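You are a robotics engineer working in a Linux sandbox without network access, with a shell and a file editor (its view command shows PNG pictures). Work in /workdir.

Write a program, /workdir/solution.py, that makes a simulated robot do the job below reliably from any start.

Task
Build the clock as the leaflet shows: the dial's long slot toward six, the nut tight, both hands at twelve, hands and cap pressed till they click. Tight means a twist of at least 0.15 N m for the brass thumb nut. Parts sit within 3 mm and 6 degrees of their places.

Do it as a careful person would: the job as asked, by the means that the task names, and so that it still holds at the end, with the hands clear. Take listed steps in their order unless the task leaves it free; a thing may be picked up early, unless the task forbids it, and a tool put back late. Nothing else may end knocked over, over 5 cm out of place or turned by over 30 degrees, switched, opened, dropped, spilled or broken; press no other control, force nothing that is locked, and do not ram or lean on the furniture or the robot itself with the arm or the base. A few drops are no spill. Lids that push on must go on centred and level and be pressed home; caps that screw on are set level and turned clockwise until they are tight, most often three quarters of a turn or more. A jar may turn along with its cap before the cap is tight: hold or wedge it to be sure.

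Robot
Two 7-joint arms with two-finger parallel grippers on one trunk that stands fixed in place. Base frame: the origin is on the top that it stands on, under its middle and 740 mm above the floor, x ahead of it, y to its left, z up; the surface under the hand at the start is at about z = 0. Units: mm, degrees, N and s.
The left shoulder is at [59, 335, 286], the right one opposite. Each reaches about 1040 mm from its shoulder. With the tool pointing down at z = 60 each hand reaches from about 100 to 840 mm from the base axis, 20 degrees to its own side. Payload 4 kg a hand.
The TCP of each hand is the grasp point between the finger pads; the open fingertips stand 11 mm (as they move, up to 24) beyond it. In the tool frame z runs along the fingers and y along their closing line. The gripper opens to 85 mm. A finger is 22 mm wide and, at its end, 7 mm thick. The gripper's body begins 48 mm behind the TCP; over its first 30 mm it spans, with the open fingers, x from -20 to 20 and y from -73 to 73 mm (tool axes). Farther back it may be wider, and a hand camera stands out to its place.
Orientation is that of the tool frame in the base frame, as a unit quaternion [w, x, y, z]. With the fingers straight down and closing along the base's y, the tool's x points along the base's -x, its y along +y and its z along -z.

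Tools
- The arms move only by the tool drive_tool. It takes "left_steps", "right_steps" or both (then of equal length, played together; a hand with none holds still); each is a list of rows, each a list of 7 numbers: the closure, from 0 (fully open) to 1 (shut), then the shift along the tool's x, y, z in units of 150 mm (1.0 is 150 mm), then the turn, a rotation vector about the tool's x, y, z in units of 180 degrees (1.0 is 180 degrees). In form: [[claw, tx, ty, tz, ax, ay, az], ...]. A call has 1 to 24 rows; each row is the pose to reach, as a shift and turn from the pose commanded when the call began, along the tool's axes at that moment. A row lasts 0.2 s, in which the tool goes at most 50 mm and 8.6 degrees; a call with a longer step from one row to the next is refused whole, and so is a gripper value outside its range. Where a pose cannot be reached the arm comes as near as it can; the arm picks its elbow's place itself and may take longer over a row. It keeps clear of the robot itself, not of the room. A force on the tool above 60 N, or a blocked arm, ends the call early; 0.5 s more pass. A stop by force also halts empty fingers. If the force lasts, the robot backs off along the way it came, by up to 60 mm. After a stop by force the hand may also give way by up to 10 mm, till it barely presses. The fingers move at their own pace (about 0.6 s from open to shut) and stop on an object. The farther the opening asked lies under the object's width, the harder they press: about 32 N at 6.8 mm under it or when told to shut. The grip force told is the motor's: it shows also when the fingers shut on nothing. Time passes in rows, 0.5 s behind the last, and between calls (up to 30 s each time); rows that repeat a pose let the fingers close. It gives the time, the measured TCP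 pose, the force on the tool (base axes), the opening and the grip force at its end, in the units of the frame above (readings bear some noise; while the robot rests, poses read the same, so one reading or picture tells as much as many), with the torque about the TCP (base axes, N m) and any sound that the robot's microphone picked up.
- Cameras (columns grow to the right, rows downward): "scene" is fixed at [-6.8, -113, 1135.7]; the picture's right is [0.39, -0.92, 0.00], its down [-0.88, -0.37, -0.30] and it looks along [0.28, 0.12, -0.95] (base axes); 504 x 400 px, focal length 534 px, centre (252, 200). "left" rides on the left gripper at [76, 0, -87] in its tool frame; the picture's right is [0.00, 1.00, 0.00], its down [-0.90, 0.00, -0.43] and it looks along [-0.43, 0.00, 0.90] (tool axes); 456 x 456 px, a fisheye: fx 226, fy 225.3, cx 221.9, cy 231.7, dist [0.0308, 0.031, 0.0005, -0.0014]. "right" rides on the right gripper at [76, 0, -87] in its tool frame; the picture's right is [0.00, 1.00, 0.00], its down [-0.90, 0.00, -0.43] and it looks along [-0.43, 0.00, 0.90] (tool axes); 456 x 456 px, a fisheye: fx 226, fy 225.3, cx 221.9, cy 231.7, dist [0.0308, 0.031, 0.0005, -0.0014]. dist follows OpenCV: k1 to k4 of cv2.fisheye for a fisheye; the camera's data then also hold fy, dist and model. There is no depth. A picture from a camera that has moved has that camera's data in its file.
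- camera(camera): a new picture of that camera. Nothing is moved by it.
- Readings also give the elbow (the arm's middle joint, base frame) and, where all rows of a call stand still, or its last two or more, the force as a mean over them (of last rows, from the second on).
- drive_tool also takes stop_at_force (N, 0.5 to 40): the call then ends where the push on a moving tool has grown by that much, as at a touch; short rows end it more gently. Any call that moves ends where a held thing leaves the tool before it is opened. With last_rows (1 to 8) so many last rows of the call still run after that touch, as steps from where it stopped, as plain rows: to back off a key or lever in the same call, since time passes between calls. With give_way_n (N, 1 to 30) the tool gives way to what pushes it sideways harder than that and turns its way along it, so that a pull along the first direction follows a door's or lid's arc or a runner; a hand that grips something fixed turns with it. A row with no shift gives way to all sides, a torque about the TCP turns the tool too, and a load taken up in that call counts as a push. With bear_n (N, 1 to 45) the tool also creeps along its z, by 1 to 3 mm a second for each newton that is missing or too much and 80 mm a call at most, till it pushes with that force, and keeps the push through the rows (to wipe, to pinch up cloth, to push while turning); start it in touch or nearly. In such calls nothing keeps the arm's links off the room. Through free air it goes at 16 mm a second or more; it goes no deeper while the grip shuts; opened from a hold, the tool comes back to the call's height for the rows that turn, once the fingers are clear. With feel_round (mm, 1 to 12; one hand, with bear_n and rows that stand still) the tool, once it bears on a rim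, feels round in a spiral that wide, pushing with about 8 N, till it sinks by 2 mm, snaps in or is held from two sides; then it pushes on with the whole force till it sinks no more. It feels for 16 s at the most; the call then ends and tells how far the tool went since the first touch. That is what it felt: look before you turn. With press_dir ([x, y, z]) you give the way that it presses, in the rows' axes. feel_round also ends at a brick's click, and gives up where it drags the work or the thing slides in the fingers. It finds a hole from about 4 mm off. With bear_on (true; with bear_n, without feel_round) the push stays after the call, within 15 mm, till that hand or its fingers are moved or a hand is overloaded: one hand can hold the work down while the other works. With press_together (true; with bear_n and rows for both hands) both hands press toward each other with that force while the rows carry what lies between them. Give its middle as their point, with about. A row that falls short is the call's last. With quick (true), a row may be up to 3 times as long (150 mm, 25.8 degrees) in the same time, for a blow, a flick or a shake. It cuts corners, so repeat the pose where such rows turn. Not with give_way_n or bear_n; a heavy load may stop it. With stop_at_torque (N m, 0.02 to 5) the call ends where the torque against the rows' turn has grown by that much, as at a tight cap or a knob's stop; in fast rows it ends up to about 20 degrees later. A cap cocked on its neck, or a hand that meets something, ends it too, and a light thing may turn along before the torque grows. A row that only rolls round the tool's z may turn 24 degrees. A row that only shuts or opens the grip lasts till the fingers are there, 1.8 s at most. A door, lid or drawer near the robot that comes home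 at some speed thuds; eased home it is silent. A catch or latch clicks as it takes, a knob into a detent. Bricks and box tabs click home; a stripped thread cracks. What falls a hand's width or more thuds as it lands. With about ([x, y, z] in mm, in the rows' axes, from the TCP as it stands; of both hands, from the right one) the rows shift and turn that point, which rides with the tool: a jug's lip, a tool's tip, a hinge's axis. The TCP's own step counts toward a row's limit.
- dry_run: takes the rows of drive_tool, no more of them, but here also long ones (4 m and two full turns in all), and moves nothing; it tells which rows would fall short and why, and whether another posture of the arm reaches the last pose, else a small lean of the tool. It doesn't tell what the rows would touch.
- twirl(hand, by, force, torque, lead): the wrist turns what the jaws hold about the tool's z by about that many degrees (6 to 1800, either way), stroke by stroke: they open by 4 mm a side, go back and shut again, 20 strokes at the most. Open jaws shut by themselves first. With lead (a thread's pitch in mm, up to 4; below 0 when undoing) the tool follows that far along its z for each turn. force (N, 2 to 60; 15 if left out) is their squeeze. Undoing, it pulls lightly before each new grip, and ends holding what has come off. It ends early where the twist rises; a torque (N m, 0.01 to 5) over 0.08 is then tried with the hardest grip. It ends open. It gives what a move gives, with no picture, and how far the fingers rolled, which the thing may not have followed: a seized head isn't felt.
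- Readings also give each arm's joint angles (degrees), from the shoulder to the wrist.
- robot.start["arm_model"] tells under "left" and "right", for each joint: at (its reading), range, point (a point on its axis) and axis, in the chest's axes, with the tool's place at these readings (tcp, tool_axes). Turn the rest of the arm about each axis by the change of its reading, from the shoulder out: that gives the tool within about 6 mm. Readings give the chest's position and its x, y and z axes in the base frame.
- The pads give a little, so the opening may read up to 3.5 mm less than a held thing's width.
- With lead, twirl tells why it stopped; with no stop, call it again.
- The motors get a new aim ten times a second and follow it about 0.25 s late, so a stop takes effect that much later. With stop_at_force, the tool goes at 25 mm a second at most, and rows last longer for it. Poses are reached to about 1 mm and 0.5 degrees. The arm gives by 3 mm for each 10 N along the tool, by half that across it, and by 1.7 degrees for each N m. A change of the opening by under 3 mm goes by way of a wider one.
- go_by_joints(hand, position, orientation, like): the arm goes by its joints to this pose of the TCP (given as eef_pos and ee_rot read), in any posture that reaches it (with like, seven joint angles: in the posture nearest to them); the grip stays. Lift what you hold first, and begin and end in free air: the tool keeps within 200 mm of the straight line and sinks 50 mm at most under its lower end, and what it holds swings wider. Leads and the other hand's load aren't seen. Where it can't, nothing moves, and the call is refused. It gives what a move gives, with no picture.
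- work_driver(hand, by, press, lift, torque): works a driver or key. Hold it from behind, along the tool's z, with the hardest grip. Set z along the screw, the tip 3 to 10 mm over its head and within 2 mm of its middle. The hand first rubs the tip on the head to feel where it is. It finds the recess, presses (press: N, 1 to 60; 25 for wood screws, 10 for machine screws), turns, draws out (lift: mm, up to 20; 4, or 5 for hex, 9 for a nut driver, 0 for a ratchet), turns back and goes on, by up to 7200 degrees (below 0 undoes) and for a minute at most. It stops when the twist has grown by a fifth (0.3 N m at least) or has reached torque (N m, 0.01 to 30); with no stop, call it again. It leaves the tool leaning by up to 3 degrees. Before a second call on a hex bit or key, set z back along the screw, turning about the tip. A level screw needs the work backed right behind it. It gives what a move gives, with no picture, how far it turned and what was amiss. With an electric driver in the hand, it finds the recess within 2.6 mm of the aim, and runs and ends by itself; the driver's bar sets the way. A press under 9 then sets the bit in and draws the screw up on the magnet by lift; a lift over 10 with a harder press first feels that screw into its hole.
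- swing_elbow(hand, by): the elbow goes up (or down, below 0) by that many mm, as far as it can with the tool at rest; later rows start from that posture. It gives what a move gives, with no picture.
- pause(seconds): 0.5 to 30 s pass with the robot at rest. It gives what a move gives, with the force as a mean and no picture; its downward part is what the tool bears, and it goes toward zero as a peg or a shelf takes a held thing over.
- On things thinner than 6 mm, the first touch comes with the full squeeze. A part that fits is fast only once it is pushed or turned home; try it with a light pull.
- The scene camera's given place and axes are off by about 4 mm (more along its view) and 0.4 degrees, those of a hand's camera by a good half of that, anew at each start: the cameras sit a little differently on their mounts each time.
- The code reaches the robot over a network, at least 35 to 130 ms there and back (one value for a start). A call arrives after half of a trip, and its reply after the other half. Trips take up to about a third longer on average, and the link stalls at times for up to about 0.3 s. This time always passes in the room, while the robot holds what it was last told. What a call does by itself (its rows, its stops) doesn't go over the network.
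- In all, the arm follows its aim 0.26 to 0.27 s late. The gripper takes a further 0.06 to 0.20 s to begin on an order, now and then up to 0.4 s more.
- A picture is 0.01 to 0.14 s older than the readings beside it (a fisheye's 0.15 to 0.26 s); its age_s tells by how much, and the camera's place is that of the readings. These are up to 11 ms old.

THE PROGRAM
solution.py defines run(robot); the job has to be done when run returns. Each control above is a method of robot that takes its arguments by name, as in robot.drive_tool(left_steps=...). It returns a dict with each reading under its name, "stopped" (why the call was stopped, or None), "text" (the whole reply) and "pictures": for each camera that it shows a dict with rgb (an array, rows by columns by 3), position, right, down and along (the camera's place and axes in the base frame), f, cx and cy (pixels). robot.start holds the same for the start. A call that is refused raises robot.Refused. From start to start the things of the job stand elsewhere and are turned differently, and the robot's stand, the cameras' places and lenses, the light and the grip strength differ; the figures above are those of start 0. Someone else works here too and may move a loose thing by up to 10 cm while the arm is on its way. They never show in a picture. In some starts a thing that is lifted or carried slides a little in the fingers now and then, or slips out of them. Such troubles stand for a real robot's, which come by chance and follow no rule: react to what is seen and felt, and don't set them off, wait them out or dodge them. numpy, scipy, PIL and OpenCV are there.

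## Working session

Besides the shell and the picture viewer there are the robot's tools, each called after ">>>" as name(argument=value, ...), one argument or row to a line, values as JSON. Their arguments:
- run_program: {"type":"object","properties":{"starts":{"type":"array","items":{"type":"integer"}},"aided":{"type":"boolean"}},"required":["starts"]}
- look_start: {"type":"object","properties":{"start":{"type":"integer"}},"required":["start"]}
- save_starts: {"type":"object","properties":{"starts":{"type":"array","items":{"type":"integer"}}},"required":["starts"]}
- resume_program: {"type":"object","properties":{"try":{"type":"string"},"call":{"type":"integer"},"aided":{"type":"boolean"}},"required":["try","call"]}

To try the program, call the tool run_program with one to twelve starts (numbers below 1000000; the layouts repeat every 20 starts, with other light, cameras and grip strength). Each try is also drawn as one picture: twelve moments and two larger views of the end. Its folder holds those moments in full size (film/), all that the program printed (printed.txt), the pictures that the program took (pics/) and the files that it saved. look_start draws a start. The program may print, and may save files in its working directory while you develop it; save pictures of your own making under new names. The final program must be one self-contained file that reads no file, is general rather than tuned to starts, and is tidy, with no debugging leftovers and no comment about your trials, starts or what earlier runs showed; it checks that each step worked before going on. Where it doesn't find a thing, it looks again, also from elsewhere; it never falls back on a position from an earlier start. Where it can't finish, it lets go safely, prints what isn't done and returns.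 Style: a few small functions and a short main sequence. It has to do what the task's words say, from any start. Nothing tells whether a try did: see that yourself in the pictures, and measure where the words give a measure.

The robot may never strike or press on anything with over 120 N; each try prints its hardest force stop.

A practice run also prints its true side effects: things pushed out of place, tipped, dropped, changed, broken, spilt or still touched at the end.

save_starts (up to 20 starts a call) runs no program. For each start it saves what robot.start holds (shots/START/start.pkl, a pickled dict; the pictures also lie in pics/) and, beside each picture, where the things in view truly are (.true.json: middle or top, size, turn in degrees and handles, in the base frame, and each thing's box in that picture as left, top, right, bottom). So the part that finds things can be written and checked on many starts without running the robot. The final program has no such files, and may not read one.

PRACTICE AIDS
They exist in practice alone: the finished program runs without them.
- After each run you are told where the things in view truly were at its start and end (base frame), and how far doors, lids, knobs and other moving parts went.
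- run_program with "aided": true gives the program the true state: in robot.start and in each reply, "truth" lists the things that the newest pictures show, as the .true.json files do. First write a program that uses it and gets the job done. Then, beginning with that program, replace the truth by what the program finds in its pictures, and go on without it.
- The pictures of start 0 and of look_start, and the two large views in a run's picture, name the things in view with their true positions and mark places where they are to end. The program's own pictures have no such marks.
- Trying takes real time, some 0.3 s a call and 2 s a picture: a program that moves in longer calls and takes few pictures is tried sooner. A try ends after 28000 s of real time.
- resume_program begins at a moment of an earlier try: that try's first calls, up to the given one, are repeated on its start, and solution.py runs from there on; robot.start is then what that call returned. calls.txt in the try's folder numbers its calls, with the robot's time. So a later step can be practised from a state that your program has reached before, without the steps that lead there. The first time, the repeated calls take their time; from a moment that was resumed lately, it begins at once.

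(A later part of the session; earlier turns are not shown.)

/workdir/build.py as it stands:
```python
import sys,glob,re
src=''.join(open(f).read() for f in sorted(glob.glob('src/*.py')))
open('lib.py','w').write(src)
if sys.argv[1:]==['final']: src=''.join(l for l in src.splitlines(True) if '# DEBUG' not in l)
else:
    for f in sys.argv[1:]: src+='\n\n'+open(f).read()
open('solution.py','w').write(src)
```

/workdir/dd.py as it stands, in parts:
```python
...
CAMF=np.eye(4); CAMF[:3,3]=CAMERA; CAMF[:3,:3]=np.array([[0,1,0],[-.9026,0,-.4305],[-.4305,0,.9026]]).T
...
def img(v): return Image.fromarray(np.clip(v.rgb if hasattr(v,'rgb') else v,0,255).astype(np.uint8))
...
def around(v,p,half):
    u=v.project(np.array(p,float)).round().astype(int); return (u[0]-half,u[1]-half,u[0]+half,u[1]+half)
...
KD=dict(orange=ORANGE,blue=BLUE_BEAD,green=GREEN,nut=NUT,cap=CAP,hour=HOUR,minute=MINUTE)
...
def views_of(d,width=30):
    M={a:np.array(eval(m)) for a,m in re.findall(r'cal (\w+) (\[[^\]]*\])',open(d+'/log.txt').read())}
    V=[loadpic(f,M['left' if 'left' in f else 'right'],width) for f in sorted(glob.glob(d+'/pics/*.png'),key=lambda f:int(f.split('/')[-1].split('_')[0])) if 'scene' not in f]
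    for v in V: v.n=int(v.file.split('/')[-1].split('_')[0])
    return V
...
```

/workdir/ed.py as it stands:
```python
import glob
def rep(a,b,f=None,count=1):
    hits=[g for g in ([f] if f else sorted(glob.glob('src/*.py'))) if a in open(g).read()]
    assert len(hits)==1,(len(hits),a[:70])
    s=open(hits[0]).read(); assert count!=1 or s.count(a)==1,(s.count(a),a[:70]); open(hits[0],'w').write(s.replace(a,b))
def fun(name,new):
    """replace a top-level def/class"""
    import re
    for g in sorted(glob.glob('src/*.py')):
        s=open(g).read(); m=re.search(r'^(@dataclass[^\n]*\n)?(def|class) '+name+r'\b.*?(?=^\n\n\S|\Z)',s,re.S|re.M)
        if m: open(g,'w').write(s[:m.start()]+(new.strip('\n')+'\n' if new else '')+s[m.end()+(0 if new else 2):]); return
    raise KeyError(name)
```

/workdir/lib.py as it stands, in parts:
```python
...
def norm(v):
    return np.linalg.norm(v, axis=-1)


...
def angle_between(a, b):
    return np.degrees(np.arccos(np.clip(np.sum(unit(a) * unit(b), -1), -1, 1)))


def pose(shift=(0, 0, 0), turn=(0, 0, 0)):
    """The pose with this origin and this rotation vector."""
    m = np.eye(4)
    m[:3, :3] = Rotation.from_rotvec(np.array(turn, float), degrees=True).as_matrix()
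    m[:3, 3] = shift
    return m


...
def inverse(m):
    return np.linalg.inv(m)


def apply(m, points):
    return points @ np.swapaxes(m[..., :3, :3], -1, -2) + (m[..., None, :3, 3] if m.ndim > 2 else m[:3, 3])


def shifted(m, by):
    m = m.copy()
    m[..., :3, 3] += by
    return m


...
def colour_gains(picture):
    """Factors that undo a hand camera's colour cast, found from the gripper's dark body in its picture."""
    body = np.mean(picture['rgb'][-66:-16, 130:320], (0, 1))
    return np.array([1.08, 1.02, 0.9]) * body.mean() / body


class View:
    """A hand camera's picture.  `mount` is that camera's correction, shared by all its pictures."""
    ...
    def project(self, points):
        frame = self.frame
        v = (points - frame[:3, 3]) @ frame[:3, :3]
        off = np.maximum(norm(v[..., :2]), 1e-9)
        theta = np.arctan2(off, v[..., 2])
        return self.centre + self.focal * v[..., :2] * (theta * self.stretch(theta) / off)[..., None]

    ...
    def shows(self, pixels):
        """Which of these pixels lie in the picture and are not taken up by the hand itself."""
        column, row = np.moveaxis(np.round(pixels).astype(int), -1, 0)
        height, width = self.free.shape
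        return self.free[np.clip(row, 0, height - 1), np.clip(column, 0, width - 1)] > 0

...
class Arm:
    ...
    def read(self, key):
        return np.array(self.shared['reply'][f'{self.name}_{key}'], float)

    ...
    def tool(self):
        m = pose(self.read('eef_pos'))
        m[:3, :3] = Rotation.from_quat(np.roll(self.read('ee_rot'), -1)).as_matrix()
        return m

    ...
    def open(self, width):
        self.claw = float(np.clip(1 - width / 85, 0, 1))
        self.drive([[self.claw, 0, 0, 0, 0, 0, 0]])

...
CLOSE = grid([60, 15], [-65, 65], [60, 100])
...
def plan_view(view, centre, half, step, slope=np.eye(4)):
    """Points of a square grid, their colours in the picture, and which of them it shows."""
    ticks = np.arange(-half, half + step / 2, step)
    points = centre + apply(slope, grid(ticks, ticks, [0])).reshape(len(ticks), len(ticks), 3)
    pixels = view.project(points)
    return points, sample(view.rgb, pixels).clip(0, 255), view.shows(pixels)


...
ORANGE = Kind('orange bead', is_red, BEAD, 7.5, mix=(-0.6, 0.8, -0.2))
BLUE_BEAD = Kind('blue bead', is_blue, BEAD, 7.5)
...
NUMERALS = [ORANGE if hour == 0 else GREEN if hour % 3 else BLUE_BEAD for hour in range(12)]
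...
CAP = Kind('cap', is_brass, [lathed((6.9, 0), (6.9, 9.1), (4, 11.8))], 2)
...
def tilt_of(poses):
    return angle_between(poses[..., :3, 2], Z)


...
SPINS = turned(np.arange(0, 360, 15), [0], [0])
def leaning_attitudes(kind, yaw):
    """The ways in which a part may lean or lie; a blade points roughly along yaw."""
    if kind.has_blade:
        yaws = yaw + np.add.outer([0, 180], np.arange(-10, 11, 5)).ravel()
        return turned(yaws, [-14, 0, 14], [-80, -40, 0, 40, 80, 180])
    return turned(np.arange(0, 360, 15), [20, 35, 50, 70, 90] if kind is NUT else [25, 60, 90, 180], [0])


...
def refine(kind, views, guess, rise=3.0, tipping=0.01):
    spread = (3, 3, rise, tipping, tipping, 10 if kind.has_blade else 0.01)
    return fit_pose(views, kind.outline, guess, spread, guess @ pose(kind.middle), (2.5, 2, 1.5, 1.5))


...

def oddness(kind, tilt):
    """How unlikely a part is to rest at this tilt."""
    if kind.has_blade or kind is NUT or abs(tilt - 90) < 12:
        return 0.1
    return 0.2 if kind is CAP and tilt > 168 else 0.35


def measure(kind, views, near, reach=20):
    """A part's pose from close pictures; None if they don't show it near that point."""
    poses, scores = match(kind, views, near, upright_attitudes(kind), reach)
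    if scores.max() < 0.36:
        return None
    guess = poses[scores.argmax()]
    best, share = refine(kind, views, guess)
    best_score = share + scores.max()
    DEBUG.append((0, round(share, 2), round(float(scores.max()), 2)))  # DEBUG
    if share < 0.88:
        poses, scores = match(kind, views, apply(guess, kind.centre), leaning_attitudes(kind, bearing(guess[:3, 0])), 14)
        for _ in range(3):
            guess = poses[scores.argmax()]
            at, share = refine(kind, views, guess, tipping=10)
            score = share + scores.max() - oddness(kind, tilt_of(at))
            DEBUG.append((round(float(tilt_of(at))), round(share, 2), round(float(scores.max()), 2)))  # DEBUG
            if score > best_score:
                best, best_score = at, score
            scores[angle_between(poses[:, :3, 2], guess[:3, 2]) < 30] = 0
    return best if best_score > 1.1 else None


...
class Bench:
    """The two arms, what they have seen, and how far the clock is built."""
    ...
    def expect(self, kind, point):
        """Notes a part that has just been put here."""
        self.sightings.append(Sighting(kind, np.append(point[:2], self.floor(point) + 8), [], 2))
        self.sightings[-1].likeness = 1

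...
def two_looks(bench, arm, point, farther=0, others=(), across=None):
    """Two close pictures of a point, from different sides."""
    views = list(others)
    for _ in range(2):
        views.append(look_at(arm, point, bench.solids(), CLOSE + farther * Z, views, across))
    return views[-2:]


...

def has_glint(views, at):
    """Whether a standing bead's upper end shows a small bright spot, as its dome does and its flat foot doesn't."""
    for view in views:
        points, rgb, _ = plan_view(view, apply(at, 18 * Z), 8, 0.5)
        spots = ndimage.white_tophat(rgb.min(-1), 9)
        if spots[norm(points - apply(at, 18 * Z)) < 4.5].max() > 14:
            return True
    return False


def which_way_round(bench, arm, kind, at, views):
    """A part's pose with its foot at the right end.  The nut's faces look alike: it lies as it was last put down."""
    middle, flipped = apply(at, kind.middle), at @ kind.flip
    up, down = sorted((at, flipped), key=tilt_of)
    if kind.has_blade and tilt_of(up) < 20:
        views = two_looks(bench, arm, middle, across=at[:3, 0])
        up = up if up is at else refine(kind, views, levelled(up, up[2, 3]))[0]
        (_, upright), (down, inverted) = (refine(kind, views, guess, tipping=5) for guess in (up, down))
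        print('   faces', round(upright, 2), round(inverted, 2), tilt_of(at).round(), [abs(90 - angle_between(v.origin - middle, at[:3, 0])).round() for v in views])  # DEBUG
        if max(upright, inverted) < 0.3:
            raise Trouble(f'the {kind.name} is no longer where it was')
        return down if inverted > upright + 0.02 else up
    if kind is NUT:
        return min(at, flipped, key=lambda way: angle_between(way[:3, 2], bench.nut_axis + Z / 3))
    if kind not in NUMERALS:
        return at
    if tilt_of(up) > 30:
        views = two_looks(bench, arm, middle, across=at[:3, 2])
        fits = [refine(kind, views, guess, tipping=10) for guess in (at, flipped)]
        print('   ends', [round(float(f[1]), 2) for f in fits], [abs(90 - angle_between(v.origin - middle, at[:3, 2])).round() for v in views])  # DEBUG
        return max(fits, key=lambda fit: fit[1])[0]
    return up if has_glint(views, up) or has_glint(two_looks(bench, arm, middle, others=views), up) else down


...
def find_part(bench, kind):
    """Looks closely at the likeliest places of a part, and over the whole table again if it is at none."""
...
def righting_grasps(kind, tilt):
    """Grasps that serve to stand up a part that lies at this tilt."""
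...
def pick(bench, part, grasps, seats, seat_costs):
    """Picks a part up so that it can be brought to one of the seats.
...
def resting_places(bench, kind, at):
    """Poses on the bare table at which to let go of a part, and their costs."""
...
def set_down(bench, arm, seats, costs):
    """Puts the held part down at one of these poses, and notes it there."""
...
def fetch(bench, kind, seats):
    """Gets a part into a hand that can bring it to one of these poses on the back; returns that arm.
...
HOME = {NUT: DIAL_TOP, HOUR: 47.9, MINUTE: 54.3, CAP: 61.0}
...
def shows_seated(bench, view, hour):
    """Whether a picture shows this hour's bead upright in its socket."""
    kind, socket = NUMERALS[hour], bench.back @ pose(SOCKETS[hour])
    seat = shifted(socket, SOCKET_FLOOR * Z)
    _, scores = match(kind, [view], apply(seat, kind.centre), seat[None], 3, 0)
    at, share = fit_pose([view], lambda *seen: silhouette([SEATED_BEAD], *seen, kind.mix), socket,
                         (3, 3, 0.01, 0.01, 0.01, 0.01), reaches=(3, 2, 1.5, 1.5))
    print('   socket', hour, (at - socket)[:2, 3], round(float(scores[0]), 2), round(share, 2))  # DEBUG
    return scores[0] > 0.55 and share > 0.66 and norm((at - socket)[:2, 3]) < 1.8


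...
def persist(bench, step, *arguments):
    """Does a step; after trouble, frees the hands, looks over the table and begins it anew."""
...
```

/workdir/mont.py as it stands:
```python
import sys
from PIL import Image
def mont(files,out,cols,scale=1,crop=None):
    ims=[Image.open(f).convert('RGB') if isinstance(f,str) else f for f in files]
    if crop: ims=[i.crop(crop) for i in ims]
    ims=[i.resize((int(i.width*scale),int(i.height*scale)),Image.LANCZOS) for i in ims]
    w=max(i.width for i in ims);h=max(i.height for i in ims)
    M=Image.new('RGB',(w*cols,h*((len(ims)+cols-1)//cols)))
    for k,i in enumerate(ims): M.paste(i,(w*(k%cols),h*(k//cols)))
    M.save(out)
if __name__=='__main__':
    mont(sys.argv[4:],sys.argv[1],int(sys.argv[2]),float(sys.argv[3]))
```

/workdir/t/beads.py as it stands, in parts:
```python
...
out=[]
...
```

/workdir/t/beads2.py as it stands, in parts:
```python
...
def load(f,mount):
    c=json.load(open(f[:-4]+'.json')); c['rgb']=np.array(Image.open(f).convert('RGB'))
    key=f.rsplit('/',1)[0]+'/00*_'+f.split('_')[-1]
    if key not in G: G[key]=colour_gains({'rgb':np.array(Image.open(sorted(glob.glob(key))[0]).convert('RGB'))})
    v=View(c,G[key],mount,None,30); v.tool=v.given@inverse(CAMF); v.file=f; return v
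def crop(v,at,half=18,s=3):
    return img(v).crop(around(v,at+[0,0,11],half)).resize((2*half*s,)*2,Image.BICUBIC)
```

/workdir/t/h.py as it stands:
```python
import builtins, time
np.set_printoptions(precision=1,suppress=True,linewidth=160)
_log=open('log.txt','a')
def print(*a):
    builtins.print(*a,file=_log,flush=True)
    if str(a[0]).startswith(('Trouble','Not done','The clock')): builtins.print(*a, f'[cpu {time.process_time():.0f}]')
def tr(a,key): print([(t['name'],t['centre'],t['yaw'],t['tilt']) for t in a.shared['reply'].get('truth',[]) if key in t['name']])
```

View /workdir/v/a.png

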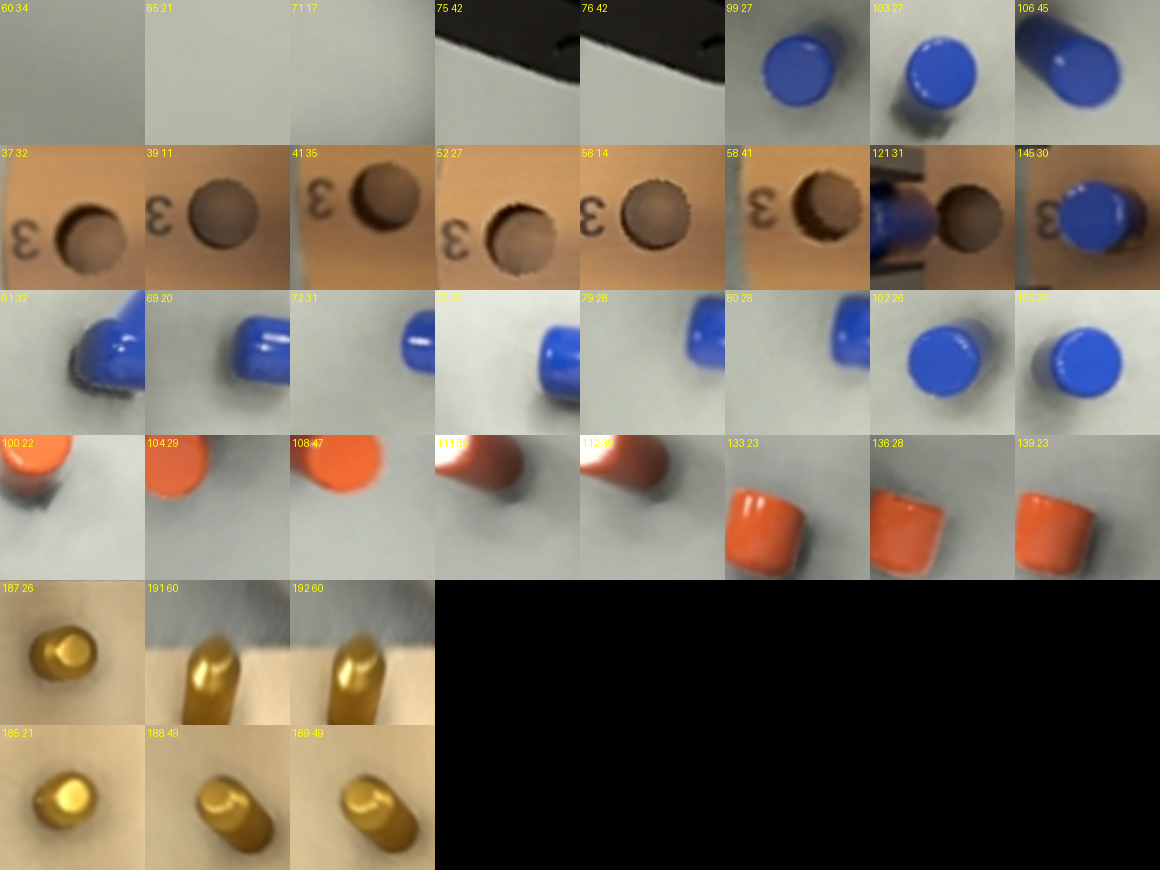

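```bash
cd /workdir && cat > /tmp/a.py <<'EOF'
from dd import *
import pickle
B=pickle.load(open('data/beads.pkl','rb')); print(len(B),{k:type(v).__name__ for k,v in B[0].items()}, B[0])
V=views_of('runs/070_start8'); print([v.n for v in V][-8:])
p=np.array((364.9,10.7,11)); out=[]
for v in V[-6:]:
    out.append(img(v).crop(around(v,p,24)).resize((192,192),Image.BICUBIC))
W=Image.new('RGB',(192*6,192))
for c,im in enumerate(out): W.paste(im,(c*192,0))
W.save('v/a.png')
EOF
python3 -c "exec(open('/tmp/a.py').read())"; ls t/ | tr '\n' ' '; cat t/beads.py 2>/dev/null | head -40; ls runs | sed 's/_.*//' | uniq | while read n; do echo -n "$n:$(ls runs/${n}_*/pics 2>/dev/null | wc -l) "; done
```

```text
540 {'run': 'str', 'col': 'str', 'at': 'ndarray', 'tilt': 'float', 'pt': 'ndarray', 'files': 'list', 'mount': 'ndarray'} {'run': '045_start80', 'col': 'orange', 'at': array([373.6, 392.5,   0.7]), 'tilt': 0.0, 'pt': array([374., 392.,  10.]), 'files': ['runs/045_start80/pics/295_left.png', 'runs/045_start80/pics/299_left.png'], 'mount': array([ 0.12, -1.1 ,  0.21, -0.53, -0.08, -0.01])}
[184, 187, 191, 192, 210, 213, 214, 225]
b1.py b2.py beads.py beads2.py c1.py cal.py collect.py d1.py d2.py d3.py d4.py d5.py e1.py e2.py e3.py e4.py e40.py e41.py e42.py e44.py e46.py e47.py e49.py e5.py e50.py e54.py e55.py e58.py e59.py e6.py e60.py e63.py e65.py e66.py e67.py e68.py e7.py e70.py e8.py e9.py ed1.py f1.py fc.py fitcal.py fitcal2.py g1.py h.py k1.py k2.py m1.py p1.py p2.py q1.py q2.py q3.py r1.py rs.py s1.py s2.py shape.py tb.py tp.py ts.py wb.py from dd import *
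import sys,glob,re,pickle
out=[]
for d in sorted(glob.glob('runs/04[58]_*')+glob.glob('runs/05[37]_*')+glob.glob('runs/062_*')):
    log=open(d+'/log.txt').read()
    saws=re.findall(r'saw (\w+) bead (\w+) \[([^\]]*)\] \(array\(\[([^\]]*)\]\), np.float64\(([\d.]+)\)\)',log)
    V=views_of(d)[2:]
    k0=0
    for col,arm,pt,at,tilt in saws:
        pt=np.array(pt.split(),float); at=np.array(at.split(','),float)
        hit=[k for k,v in enumerate(V) if k>=k0 and arm in v.file and norm(CLOSE-apply(inverse(v.tool),pt)).min()<7]
        if not hit: continue
        k=hit[0]; ks=[k,k+1]
        mid=at+[0,0,9.4]
        while ks[-1]+1<len(V) and len(ks)<4 and arm in V[ks[-1]+1].file and norm(CLOSE-apply(inverse(V[ks[-1]+1].tool),mid)).min()<16: ks.append(ks[-1]+1)
        k0=ks[-1]+1
        out.append(dict(run=d[5:],col=col,at=at,tilt=float(tilt),pt=pt,files=[V[k].file for k in ks],mount=V[k].mount.copy()))
pickle.dump(out,open('data/beads.pkl','wb')); print(len(out),sum(o['tilt']==0 for o in out), sum(len(o['files'])>2 and o['tilt']==0 for o in out))
003:0 004:0 005:0 006:0 007:0 008:0 009:539 010:0 011:0 012:0 013:0 014:0 015:0 016:0 017:0 018:0 019:0 020:0 021:0 022:0 023:0 024:0 025:0 026:0 027:0 028:0 029:0 030:0 031:0 032:4 033:2409 034:2859 035:2101 036:0 037:16 038:4 039:6 040:74 041:30 042:68 043:22 044:56 045:2207 046:30 047:94 048:2307 049:42 050:30 051:66 052:96 053:2523 054:28 055:28 056:44 057:2915 058:16 059:104 060:80 061:74 062:3373 063:6 064:6 065:28 066:18 067:20 068:771 069:2521 070:1061 
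```

View /workdir/v/a.png

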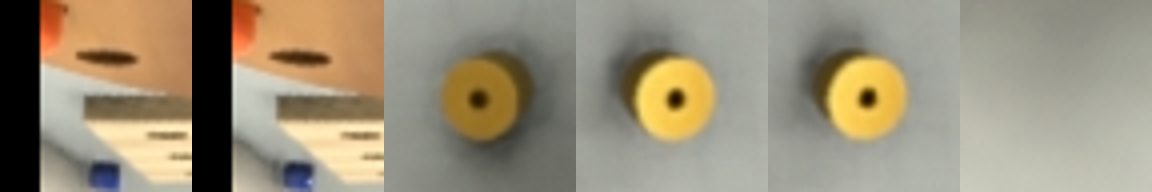

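```bash
cd /workdir && cat > t/parts3.py <<'EOF'
from dd import *
import sys,glob,re,pickle,os
G={}
def load(f,mount,rgb=True):
    c=json.load(open(f[:-4]+'.json')); c['rgb']=np.array(Image.open(f).convert('RGB')) if rgb else np.zeros((1,1,3))
    key=f.rsplit('/',1)[0]+'/00*_'+f.split('_')[-1]
    if key not in G: G[key]=colour_gains({'rgb':np.array(Image.open(sorted(glob.glob(key))[0]).convert('RGB'))})
    v=View(c,G[key],mount,None,30); v.tool=v.given@inverse(CAMF); v.file=f; return v
def collect(dirs):
    out=[]
    for d in dirs:
        log=open(d+'/log.txt').read()
        M={a:np.array(eval(m)) for a,m in re.findall(r'cal (\w+) (\[[^\]]*\])',log)}
        if len(M)<2: continue
        fs=[f for f in sorted(glob.glob(d+'/pics/*.png'),key=lambda f:int(f.split('/')[-1].split('_')[0])) if 'scene' not in f][2:]
        V=[load(f,M['left' if 'left' in f else 'right'],False) for f in fs]
        k0=0
        for m in re.finditer(r'saw (\w+)(?: \w+)? (left|right) \[([^\]]*)\] \(array\(\[([^\]]*)\]\), np.float64\(([\d.]+)\)\)(.*\n.*\n)',log):
            col,arm,pt,at,tilt,rest=m.groups()
            pt=np.array(pt.split(),float); at=np.array(at.split(','),float)
            hit=[k for k,v in enumerate(V) if k>=k0 and arm in v.file and norm(CLOSE-apply(inverse(v.tool),pt)).min()<7]
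            if not hit or hit[0]+1>=len(V): continue
            k=hit[0]; k0=k+2
            out.append(dict(run=d[5:],col=col,at=at,tilt=float(tilt),pt=pt,files=[V[k].file,V[k+1].file],mount=V[k].mount.copy(),inv='TRUE tilt [180]' in rest,line=rest.split('\n')[0]))
    return out
if not os.path.exists('data/parts3.pkl'):
    pickle.dump(collect(sorted(glob.glob('runs/04[58]_*')+glob.glob('runs/05[37]_*')+glob.glob('runs/06[29]_*')+glob.glob('runs/070_*'))),open('data/parts3.pkl','wb'))
P=pickle.load(open('data/parts3.pkl','rb'))
EOF
cat > /tmp/a.py <<'EOF'
exec(open('t/parts3.py').read())
from collections import Counter
print(Counter((p['col'],p['tilt']==0,p['inv']) for p in P))
for p in P:
    k=KD[p['col']]; V=[load(f,p['mount']) for f in p['files']]
    at=pose(p['at'])
    if p['tilt']==0:
        mid=apply(at,k.middle); cs=[]
        for v in V:
            pts,rgb,_=plan_view(v,mid,40,1); cs.append(k.coloured(rgb)[norm(pts-mid)<k.radius].mean())
        p['cs']=cs
        if p['col'] in('orange','blue','green','cap'):
            p['ang']=[angle_between(v.origin-mid,Z) for v in V]
            down,sd=refine(k,V,at@k.flip); p['sd']=sd; p['dz']=down[2,3]-k.height-at[2,3]
            def spot(v,c,r,dark):
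                pts,rgb,_=plan_view(v,c,8,0.5); m=norm(pts-c)<r
                if dark:
                    g=np.log(rgb[...,0]+10); return ndimage.black_tophat(g,11)[m].max()
                return ndimage.white_tophat(rgb.min(-1),9)[m].max()
            dark=k is CAP
            p['a']=[spot(v,apply(at,(k.height-0.9)*Z),2.5 if dark else 4.5,dark) for v in V]
            p['b']=[spot(v,down[:3,3],1.5 if dark else 5,dark) for v in V]
pickle.dump(P,open('/tmp/P.pkl','wb'))
EOF
time python3 -c "exec(open('/tmp/a.py').read())"; cat > /tmp/b.py <<'EOF'
import pickle,numpy as np
np.set_printoptions(precision=2,suppress=True,linewidth=170)
P=pickle.load(open('/tmp/P.pkl','rb'))
for col in ('orange','blue','green','nut','cap','hour','minute'):
    Q=sorted([p for p in P if p['col']==col and 'cs' in p],key=lambda p:max(p['cs']))
    print(col,len(Q),[(p['run'][:3]+p['run'][9:],round(max(p['cs']),2)) for p in Q[:6]])
for name,cols in (('bead',('orange','blue','green')),('cap',('cap',))):
  for key in 'ab':
    U=[p for p in P if p['col'] in cols and key in p and not p['inv']]; I=[p for p in P if p['col'] in cols and key in p and p['inv']]
    U.sort(key=lambda p:max(p[key])*(1 if name=='bead' else -1))
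    print(name,key,'up',[(p['run'][:3]+p['run'][9:],np.round(p[key],2).tolist()) for p in U[:7]]); print('   inv',[np.round(p[key],2).tolist() for p in I])
print([(np.round(p['ang']).tolist(),round(p['sd'],2),round(p['dz'],1)) for p in P if p['inv'] and 'sd' in p])
EOF
python3 /tmp/b.py | sed 's/np.float64//g; s/000000[0-9]*//g; s/99999[0-9]*//g'
```

```text
Counter({('green', True, False): 416, ('blue', True, False): 162, ('cap', True, False): 71, ('nut', True, False): 64, ('orange', True, False): 57, ('hour', True, False): 57, ('minute', True, False): 56, ('blue', False, False): 31, ('minute', False, False): 10, ('nut', False, False): 8, ('orange', False, False): 8, ('green', False, False): 8, ('blue', True, True): 8, ('hour', False, False): 2, ('orange', True, True): 1, ('cap', True, True): 1})
orange 58 [('062130', (0.92)), ('053135', (0.93)), ('0708', (0.93)), ('062138', (0.94)), ('053102', (0.95)), ('04589', (0.95))]
blue 170 [('0704', (0.0)), ('0705', (0.6)), ('0705', (0.68)), ('069143', (0.78)), ('04581', (0.79)), ('057129', (0.79))]
green 416 [('053102', (0.94)), ('053135', (0.95)), ('053117', (0.96)), ('069143', (0.96)), ('04587', (0.97)), ('04886', (0.97))]
nut 64 [('053135', (0.84)), ('04886', (0.86)), ('04888', (0.86)), ('069143', (0.86)), ('04888', (0.86)), ('04591', (0.87))]
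cap 72 [('0704', (0.01)), ('0704', (0.01)), ('0704', (0.01)), ('0704', (0.01)), ('0704', (0.1)), ('0704', (0.14))]
hour 57 [('062138', (0.07)), ('069142', (0.09)), ('04898', (0.1)), ('057125', (0.11)), ('053107', (0.12)), ('04882', (0.13))]
minute 56 [('069143', (0.99)), ('057120', (0.99)), ('04580', (1.0)), ('04581', (1.0)), ('04583', (1.0)), ('04584', (1.0))]
bead a up [('062155', [2.4600000381469727, 0.51]), ('062155', [2.4, 2.4800000190734863]), ('062155', [2.6600000858306885, 0.94]), ('062155', [1.9700000286102295, 2.940000057220459]), ('0708', [9.6899995803833, 3.4600000381469727]), ('053135', [20.209999084472656, 9.569999694824219]), ('057129', [26.020000457763672, 17.25])]
   inv [[3.609999895095825, 3.430000066757202], [3.690000057220459, 3.1700000762939453], [3.130000114440918, 1.52], [3.78, 3.9100000858306885], [2.9600000381469727, 2.690000057220459], [11.239999771118164, 32.2400016784668], [8.319999694824219, 45.0099983215332], [3.53, 3.02], [2.7, 3.02]]
bead b up [('062155', [2.690000057220459, 1.92]), ('062155', [2.77, 2.4700000286102295]), ('062155', [1.7, 2.9800000190734863]), ('062155', [3.1700000762939453, 0.94]), ('0708', [10.140000343322754, 4.489999771118164]), ('053135', [19.31999969482422, 7.869999885559082]), ('057129', [26.760000228881836, 25.149999618530273])]
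   inv [[4.119999885559082, 3.49], [3.619999885559082, 3.4800000190734863], [3.02, 1.690000057220459], [3.83, 3.32], [2.869999885559082, 5.110000133514404], [9.8100004196167, 40.16999816894531], [45.380001068115234, 44.18000030517578], [3.30, 3.140000104904175], [2.80, 2.880000114440918]]
cap a up [('0705', [1.80, 1.28]), ('0704', [0.07, 0.62]), ('0704', [0.4, 0.58]), ('0704', [0.20, 0.46]), ('053108', [0.25, 0.20]), ('04888', [0.23, 0.05]), ('069141', [0.07, 0.23])]
   inv [[1.12, 1.76]]
cap b up [('0705', [1.76, 1.2]), ('0704', [0.05, 0.49]), ('0704', [0.01, 0.46]), ('069148', [0.31, 0.23]), ('0704', [0.05, 0.25]), ('04589', [0.11, 0.23]), ('069141', [0.05, 0.23])]
   inv [[1.12, 1.78]]
[([25.0, 25.0], (0.83), (-3.2)), ([26.0, 26.0], (0.8), (-3.1)), ([26.0, 67.0], (0.85), (-3.6)), ([26.0, 26.0], (0.81), (-3.7)), ([25.0, 26.0], (0.81), (-3.6)), ([44.0, 55.0], (0.62), (0.1)), ([55.0, 29.0], (0.55), (1.2)), ([26.0, 25.0], (0.88), (-4.1)), ([25.0, 25.0], (0.81), (-3.2)), ([25.0, 24.0], (0.94), (-2.7))]
real	1m47.989s
user	1m36.916s
sys	0m3.515s
```

```bash
cd /workdir && cat > /tmp/e.py <<'EOF'
exec(open('ed.py').read())
fun('has_glint','''def around(views, point, radius, measure):
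    """For each picture, a measure of its colours in the level circle about a point."""
    plans = (plan_view(view, point, radius + 6, 0.5) for view in views)
    return [measure(rgb)[norm(points - point) < radius] for points, rgb, _ in plans]
''') if 0 else None
fun('has_glint','''def has_glint(views, end):
    """Whether a bead's upper end shows a small bright spot, as its dome does and its flat foot doesn't."""
    return any(ndimage.white_tophat(rgb.min(-1), 9)[near].max() > 14 for rgb, near in close_ups(views, end, 5))


def has_bore(views, end):
    """Whether the cap's upper end shows a small dark spot, as only its foot does."""
    return any(ndimage.black_tophat(np.log(rgb[..., 0] + 10), 11)[near].max() > 0.7
               for rgb, near in close_ups(views, end, 1.5))
''')
rep('''    if kind not in NUMERALS:
        return at
    if tilt_of(up) > 30:''','''    if kind.has_blade:
        return at
    if tilt_of(up) > 30:''')
rep('''    return up if has_glint(views, up) or has_glint(two_looks(bench, arm, middle, others=views), up) else down
''','''    down = refine(kind, views, down)[0]
    end = down[:3, 3]
    if kind is CAP:
        return down if has_bore(views, end) else up
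    return up if has_glint(views, end) or has_glint(two_looks(bench, arm, middle, others=views), end) else down
''')
rep('''def oddness(kind, tilt):''','''def close_ups(views, point, radius):
    """Each picture's plan view of a point, and which of its cells lie within a radius of that point."""
    for view in views:
        points, rgb, _ = plan_view(view, point, radius + 6, 0.5)
        yield rgb, norm(points - point) < radius


def has_colour(kind, views, at):
    """Whether a round part at this pose is of its kind's colour."""
    return any(kind.coloured(rgb)[near].mean() > 0.4 for rgb, near in close_ups(views, apply(at, kind.middle), kind.radius))


def oddness(kind, tilt):''')
rep("    return best if best_score > 1.1 else None","    return best if best_score > 1.1 and (kind.has_blade or has_colour(kind, views, best)) else None")
rep("    return scores[0] > 0.55 and share > 0.66 and norm((at - socket)[:2, 3]) < 1.8",
    "    return scores[0] > 0.55 and share > 0.66 and norm((at - socket)[:2, 3]) < 1.8 and has_colour(kind, [view], seat)")
EOF
python3 /tmp/e.py; python3 build.py t/h.py; cat > /tmp/a.py <<'EOF'
exec(open('t/parts3.py').read())
Q=pickle.load(open('/tmp/P.pkl','rb'))
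print(sorted(round(float(max(p['cs'])),2) for p in Q if p['col']=='cap' and 'cs' in p and p['run']!='070_start4')[:6])
V=views_of('runs/070_start5'); W=[v for v in V if 97<v.n<116]; print([v.n for v in W])
down=refine(BLUE_BEAD,W[:2],pose((409.5,99.8,2.8))@BLUE_BEAD.flip)[0]; print(down[:3,3],[has_glint([v],down[:3,3]) for v in W])
W=[v for v in V if v.n>140 and norm(v.origin-(301.5,-145,34))<200 and v.shows(v.project(np.array((301.5,-145,34.))))]
for r in range(0,len(W)-1,2):
    down,s=refine(BLUE_BEAD,W[r:r+2],pose((301.5,-145,15.5))@BLUE_BEAD.flip); 
    print([v.n for v in W[r:r+2]],round(s,2),[int(angle_between(v.origin-down[:3,3],Z)) for v in W[r:r+2]],[int(has_glint([v],down[:3,3])) for v in W[r:r+2]],end='; ')
print()
low=[]
for p in P:
    k=KD[p['col']]
    if p['tilt']!=0 and not k.has_blade:
        V=[load(f,p['mount']) for f in p['files']]; at=measure(k,V,p['pt']); low.append(at is not None)
        if at is None: print('lost',p['run'],p['col'],p['line'][:80])
print(sum(low),len(low))
EOF
time python3 -c "exec(open('/tmp/a.py').read())" 2>&1 | grep -v "^   "
```

```text
[0.6, 0.69, 0.81, 0.82, 0.82, 0.84]
[99, 103, 106, 110, 111]
[409.37  99.82  18.55] [False, False, False, True, True]
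[145, 148] 0.75 [29, 27] [0, 0]; [178, 180] 0.81 [27, 27] [0, 0]; [182, 184] 0.81 [26, 26] [0, 0]; [187, 191] 0.65 [45, 56] [1, 0]; [192, 203] 0.55 [56, 30] [0, 1]; [209, 212] 0.83 [29, 26] [0, 0]; [239, 243] 0.84 [27, 26] [0, 0]; [245, 248] 0.89 [25, 26] [0, 0]; [251, 255] 0.63 [45, 51] [0, 0]; [256, 267] 0.51 [50, 31] [0, 1]; [273, 275] 0.78 [29, 27] [0, 0]; [303, 306] 0.77 [27, 26] [0, 0]; [308, 312] 0.79 [26, 26] [0, 0]; [315, 318] 0.61 [45, 50] [0, 0]; [319, 330] 0.55 [50, 31] [0, 1]; [336, 338] 0.74 [28, 27] [0, 0]; [366, 369] 0.77 [26, 27] [0, 0]; [373, 376] 0.61 [46, 52] [0, 0]; [378, 381] 0.67 [25, 33] [0, 0]; [383, 386] 0.64 [35, 58] [0, 0]; [387, 397] 0.48 [58, 31] [0, 1]; [403, 405] 0.72 [29, 35] [0, 1]; [433, 436] 0.65 [26, 27] [0, 0]; [438, 441] 0.65 [26, 25] [0, 0]; [444, 447] 0.51 [46, 50] [0, 0]; [448, 458] 0.51 [50, 31] [0, 0]; [464, 466] 0.66 [29, 35] [0, 1]; [494, 497] 0.72 [26, 27] [0, 0]; [501, 504] 0.58 [46, 52] [0, 0]; [506, 509] 0.67 [25, 33] [0, 0]; [511, 514] 0.61 [36, 57] [0, 0]; [515, 549] 0.62 [57, 30] [0, 1]; 
55 55
real	1m2.459s
user	1m1.668s
sys	0m0.731s
```

```bash
cd /workdir && cat > /tmp/a.py <<'EOF'
exec(open('t/parts3.py').read())
V={v.n:v for v in views_of('runs/070_start5')}
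out=[]
def c(v,p):
    p=np.array(p,float); _,rgb,_=plan_view(v,p,14,0.2); im=img(rgb.clip(0,255)); D=ImageDraw.Draw(im); D.text((2,2),f'{v.file.split("/")[-1][:3]} {angle_between(v.origin-p,Z):.0f}',fill='yellow'); D.ellipse((45,45,95,95),outline='red'); out.append(im)
for n in (99,103,106,110): c(V[n],(409.4,99.8,18.6))
for n in (182,184,187,191): c(V[n],(301.3,-145.5,34.2))
V={v.n:v for v in views_of('runs/070_start8')}
for v in V.values():
    p=np.array((371.2,3.8,18.5))
    if 150<v.n<175 and v.shows(v.project(p)) and norm(v.origin-p)<220: c(v,p)
W=Image.new('RGB',(141*8,141*2))
for k,im in enumerate(out[:16]): W.paste(im,(k%8*141,k//8*141))
W.save('v/a.png')
EOF
python3 -c "exec(open('/tmp/a.py').read())"
```

```text
(no output)
```

View /workdir/v/a.png

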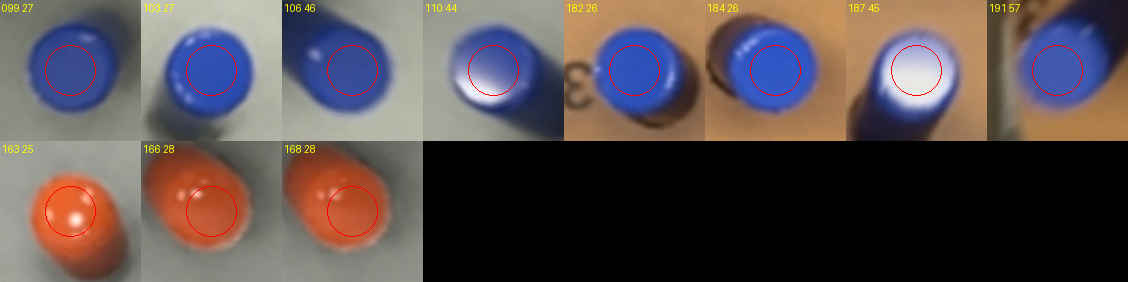

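```bash
cd /workdir && cat > /tmp/a.py <<'EOF'
exec(open('t/parts3.py').read())
U=[];I=[]
def cr(V,c): return [plan_view(v,np.array(c,float),11,0.5)[1] for v in V]
for p in P:
    if p['col'] in('orange','blue','green') and p['tilt']==0 and not p['inv'] and p['run'] not in('062_start155',) and not p['run'].startswith('070'):
        k=KD[p['col']]; V=[load(f,p['mount']) for f in p['files']]
        U.append((p['run'],p['col'],cr(V,refine(k,V,pose(p['at'])@k.flip)[0][:3,3])))
V={v.n:v for v in views_of('runs/070_start5')}
I+=cr([V[n] for n in (99,103,106,110)],(409.4,99.8,18.6))
I+=cr([V[n] for n in (145,148,178,180,182,184,187,191,209,212,239,243,245,248,251,255,273,275,303,306,308,312,315,318,336,338,366,369,373,376,378,381,383,386,433,436,438,441,444,447,494,497,501,504,506,509,511,514)],(301.3,-145.2,34.2))
V=[v for v in views_of('runs/070_start2') if 100<v.n<116]; I+=cr(V[:4],(190.9,59.4,18.6))
V=[v for v in views_of('runs/070_start8') if 98<v.n<112]; I+=cr(V[:4],(350.3,0.4,18.8))
pickle.dump((U,I),open('/tmp/UI.pkl','wb'))
EOF
python3 -c "exec(open('/tmp/a.py').read())"; cat > /tmp/b.py <<'EOF'
import pickle,numpy as np,cv2
from scipy import ndimage
np.set_printoptions(precision=1,suppress=True,linewidth=170)
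U,I=pickle.load(open('/tmp/UI.pkl','rb'))
t=np.arange(-11,11.1,.5); R=np.hypot(*np.meshgrid(t,t))
def ell(n): return lambda g: cv2.morphologyEx(g,cv2.MORPH_TOPHAT,cv2.getStructuringElement(cv2.MORPH_ELLIPSE,(n,n)))
def ring(r):
    t=np.arange(-r,r+1); d=np.hypot(*np.meshgrid(t,t)); f=(d>r-1)&(d<r+.3)
    return lambda g: g-ndimage.maximum_filter(g,footprint=f)
def rel(f,a): return lambda g: f(g)-a*(g-f(g)-np.percentile(g[R<7],20))
for name,f in dict(sq9=lambda g:ndimage.white_tophat(g,9),e9=ell(9),e7=ell(7),ring4=ring(4),ring3=ring(3),rel=rel(ell(9),.3),rel9=rel(lambda g:ndimage.white_tophat(g,9),.5)).items():
  for r in (4.5,5):
    u=np.sort([max(f(np.ascontiguousarray(c.min(-1)))[R<r].max() for c in x[2]) for x in U]); i=np.sort([f(np.ascontiguousarray(c.min(-1)))[R<r].max() for c in I])[::-1]
    print(name,r,u[:7],i[:6])
EOF
python3 /tmp/b.py
```

```text
sq9 4.5 [19.3 26.8 26.8 36.1 39.6 40.2 40.4] [96.1 11.2  6.7  6.5  5.4  4.5]
sq9 5 [19.3 26.8 36.1 37.7 39.6 40.2 40.4] [100.9  14.2  11.2  11.2  10.6   7.2]
e9 4.5 [18.  25.1 26.8 35.3 37.2 39.  40.1] [54.8  5.2  4.6  4.5  4.2  4. ]
e9 5 [18.  26.8 35.3 36.  37.2 39.  40.1] [59.6 11.2 10.6  8.1  7.9  6.3]
e7 4.5 [13.  22.2 25.2 27.  30.3 33.8 35.4] [26.8  5.1  4.2  4.   3.7  3.5]
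e7 5 [13.  25.2 27.  30.3 32.  33.8 35.4] [34.7  8.6  6.6  4.6  4.2  4. ]
ring4 4.5 [ 2.3 12.2 15.  15.3 16.9 17.3 19.9] [2.  1.8 1.7 1.5 1.4 1.2]
ring4 5 [ 2.3 15.3 17.3 20.  21.  21.  21.5] [2.  1.8 1.8 1.7 1.6 1.5]
ring3 4.5 [ 1.4  5.9  8.3  9.   9.7  9.8 10.5] [2.7 1.8 1.8 1.6 1.4 1.3]
ring3 5 [ 1.4  5.9  8.3  9.   9.7 10.5 11.7] [2.7 1.8 1.8 1.6 1.4 1.3]
rel 4.5 [13.9 20.8 26.4 31.6 34.2 36.9 37.5] [19.1  4.7  4.6  4.2  3.8  3.7]
rel 5 [13.9 26.4 30.9 31.6 34.2 36.9 37.6] [26.6  7.7  7.6  5.3  5.   4.8]
rel9 4.5 [13.7 19.3 26.1 30.2 36.1 36.9 37.2] [57.2  6.1  5.1  4.9  4.9  4.8]
rel9 5 [13.7 26.1 30.  30.2 36.9 37.2 39.5] [62.  12.2  6.9  6.1  5.8  5.7]
```

```bash
cd /workdir && cat > /tmp/e.py <<'EOF'
exec(open('ed.py').read())
fun('has_glint','''def has_glint(views, end):
    """Whether a bead's upper end shows a tiny bright spot, as its dome does; its flat foot shows none, or a broad glare."""
    ring = np.abs(np.hypot(*np.mgrid[-4:5, -4:5]) - 3.65) < 0.65
    return any((rgb.min(-1) - ndimage.maximum_filter(rgb.min(-1), footprint=ring))[near].max() > 7
               for rgb, near in close_ups(views, end, 5))
''')
EOF
python3 /tmp/e.py; cat > t/e71.py <<'EOF'
def run(robot):
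    global which_way_round, resting_attitudes
    B=Bench(robot); persist(B,get_bearings)
    real=which_way_round; force=[0]
    def wrong(bench,arm,kind,at,views):
        r=real(bench,arm,kind,at,views)
        T=[t for t in robot.camera(camera=arm.name).get('truth',[]) if norm(np.array(t['centre'])-apply(r,kind.middle))<15]
        print('   TRUE tilt',[t['tilt'] for t in T],'mine',tilt_of(r).round())
        if force[0] and 60<tilt_of(r)<120:
            force[0]=0; print('   FORCED'); return r@kind.flip
        return r
    which_way_round=wrong
    def lay(B,kind):
        global resting_attitudes
        part=find_part(B,kind); ra=resting_attitudes
        if tilt_of(part.pose)>30: return B.expect(kind,apply(part.pose,kind.middle))
        resting_attitudes=lambda k,a:[(pose(turn=90*X)@s,0) for s in SPINS[::2]]
        places=resting_places(B,kind,part.pose); resting_attitudes=ra
        arm=pick(B,part,righting_grasps(kind,0),*places)
        if arm: set_down(B,arm,*places)
    def get(B,kind):
        arm=fetch(B,kind,shifted(SPINS,HOME[CAP]*Z))
        builtins.print([(t['name'],t['tilt']) for t in robot.camera(camera=arm.name).get('truth',[]) if norm(np.array(t['centre'])-arm.tool[:3,3])<40],B.shared['reply']['time'])
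        set_down(B,arm,*resting_places(B,kind,arm.tool@arm.held.grip))
    for kind in (ORANGE,CAP):
        persist(B,lay,kind); force[0]=1; persist(B,get,kind)
EOF
python3 build.py t/h.py t/e71.py
```

```text
(no output)
```

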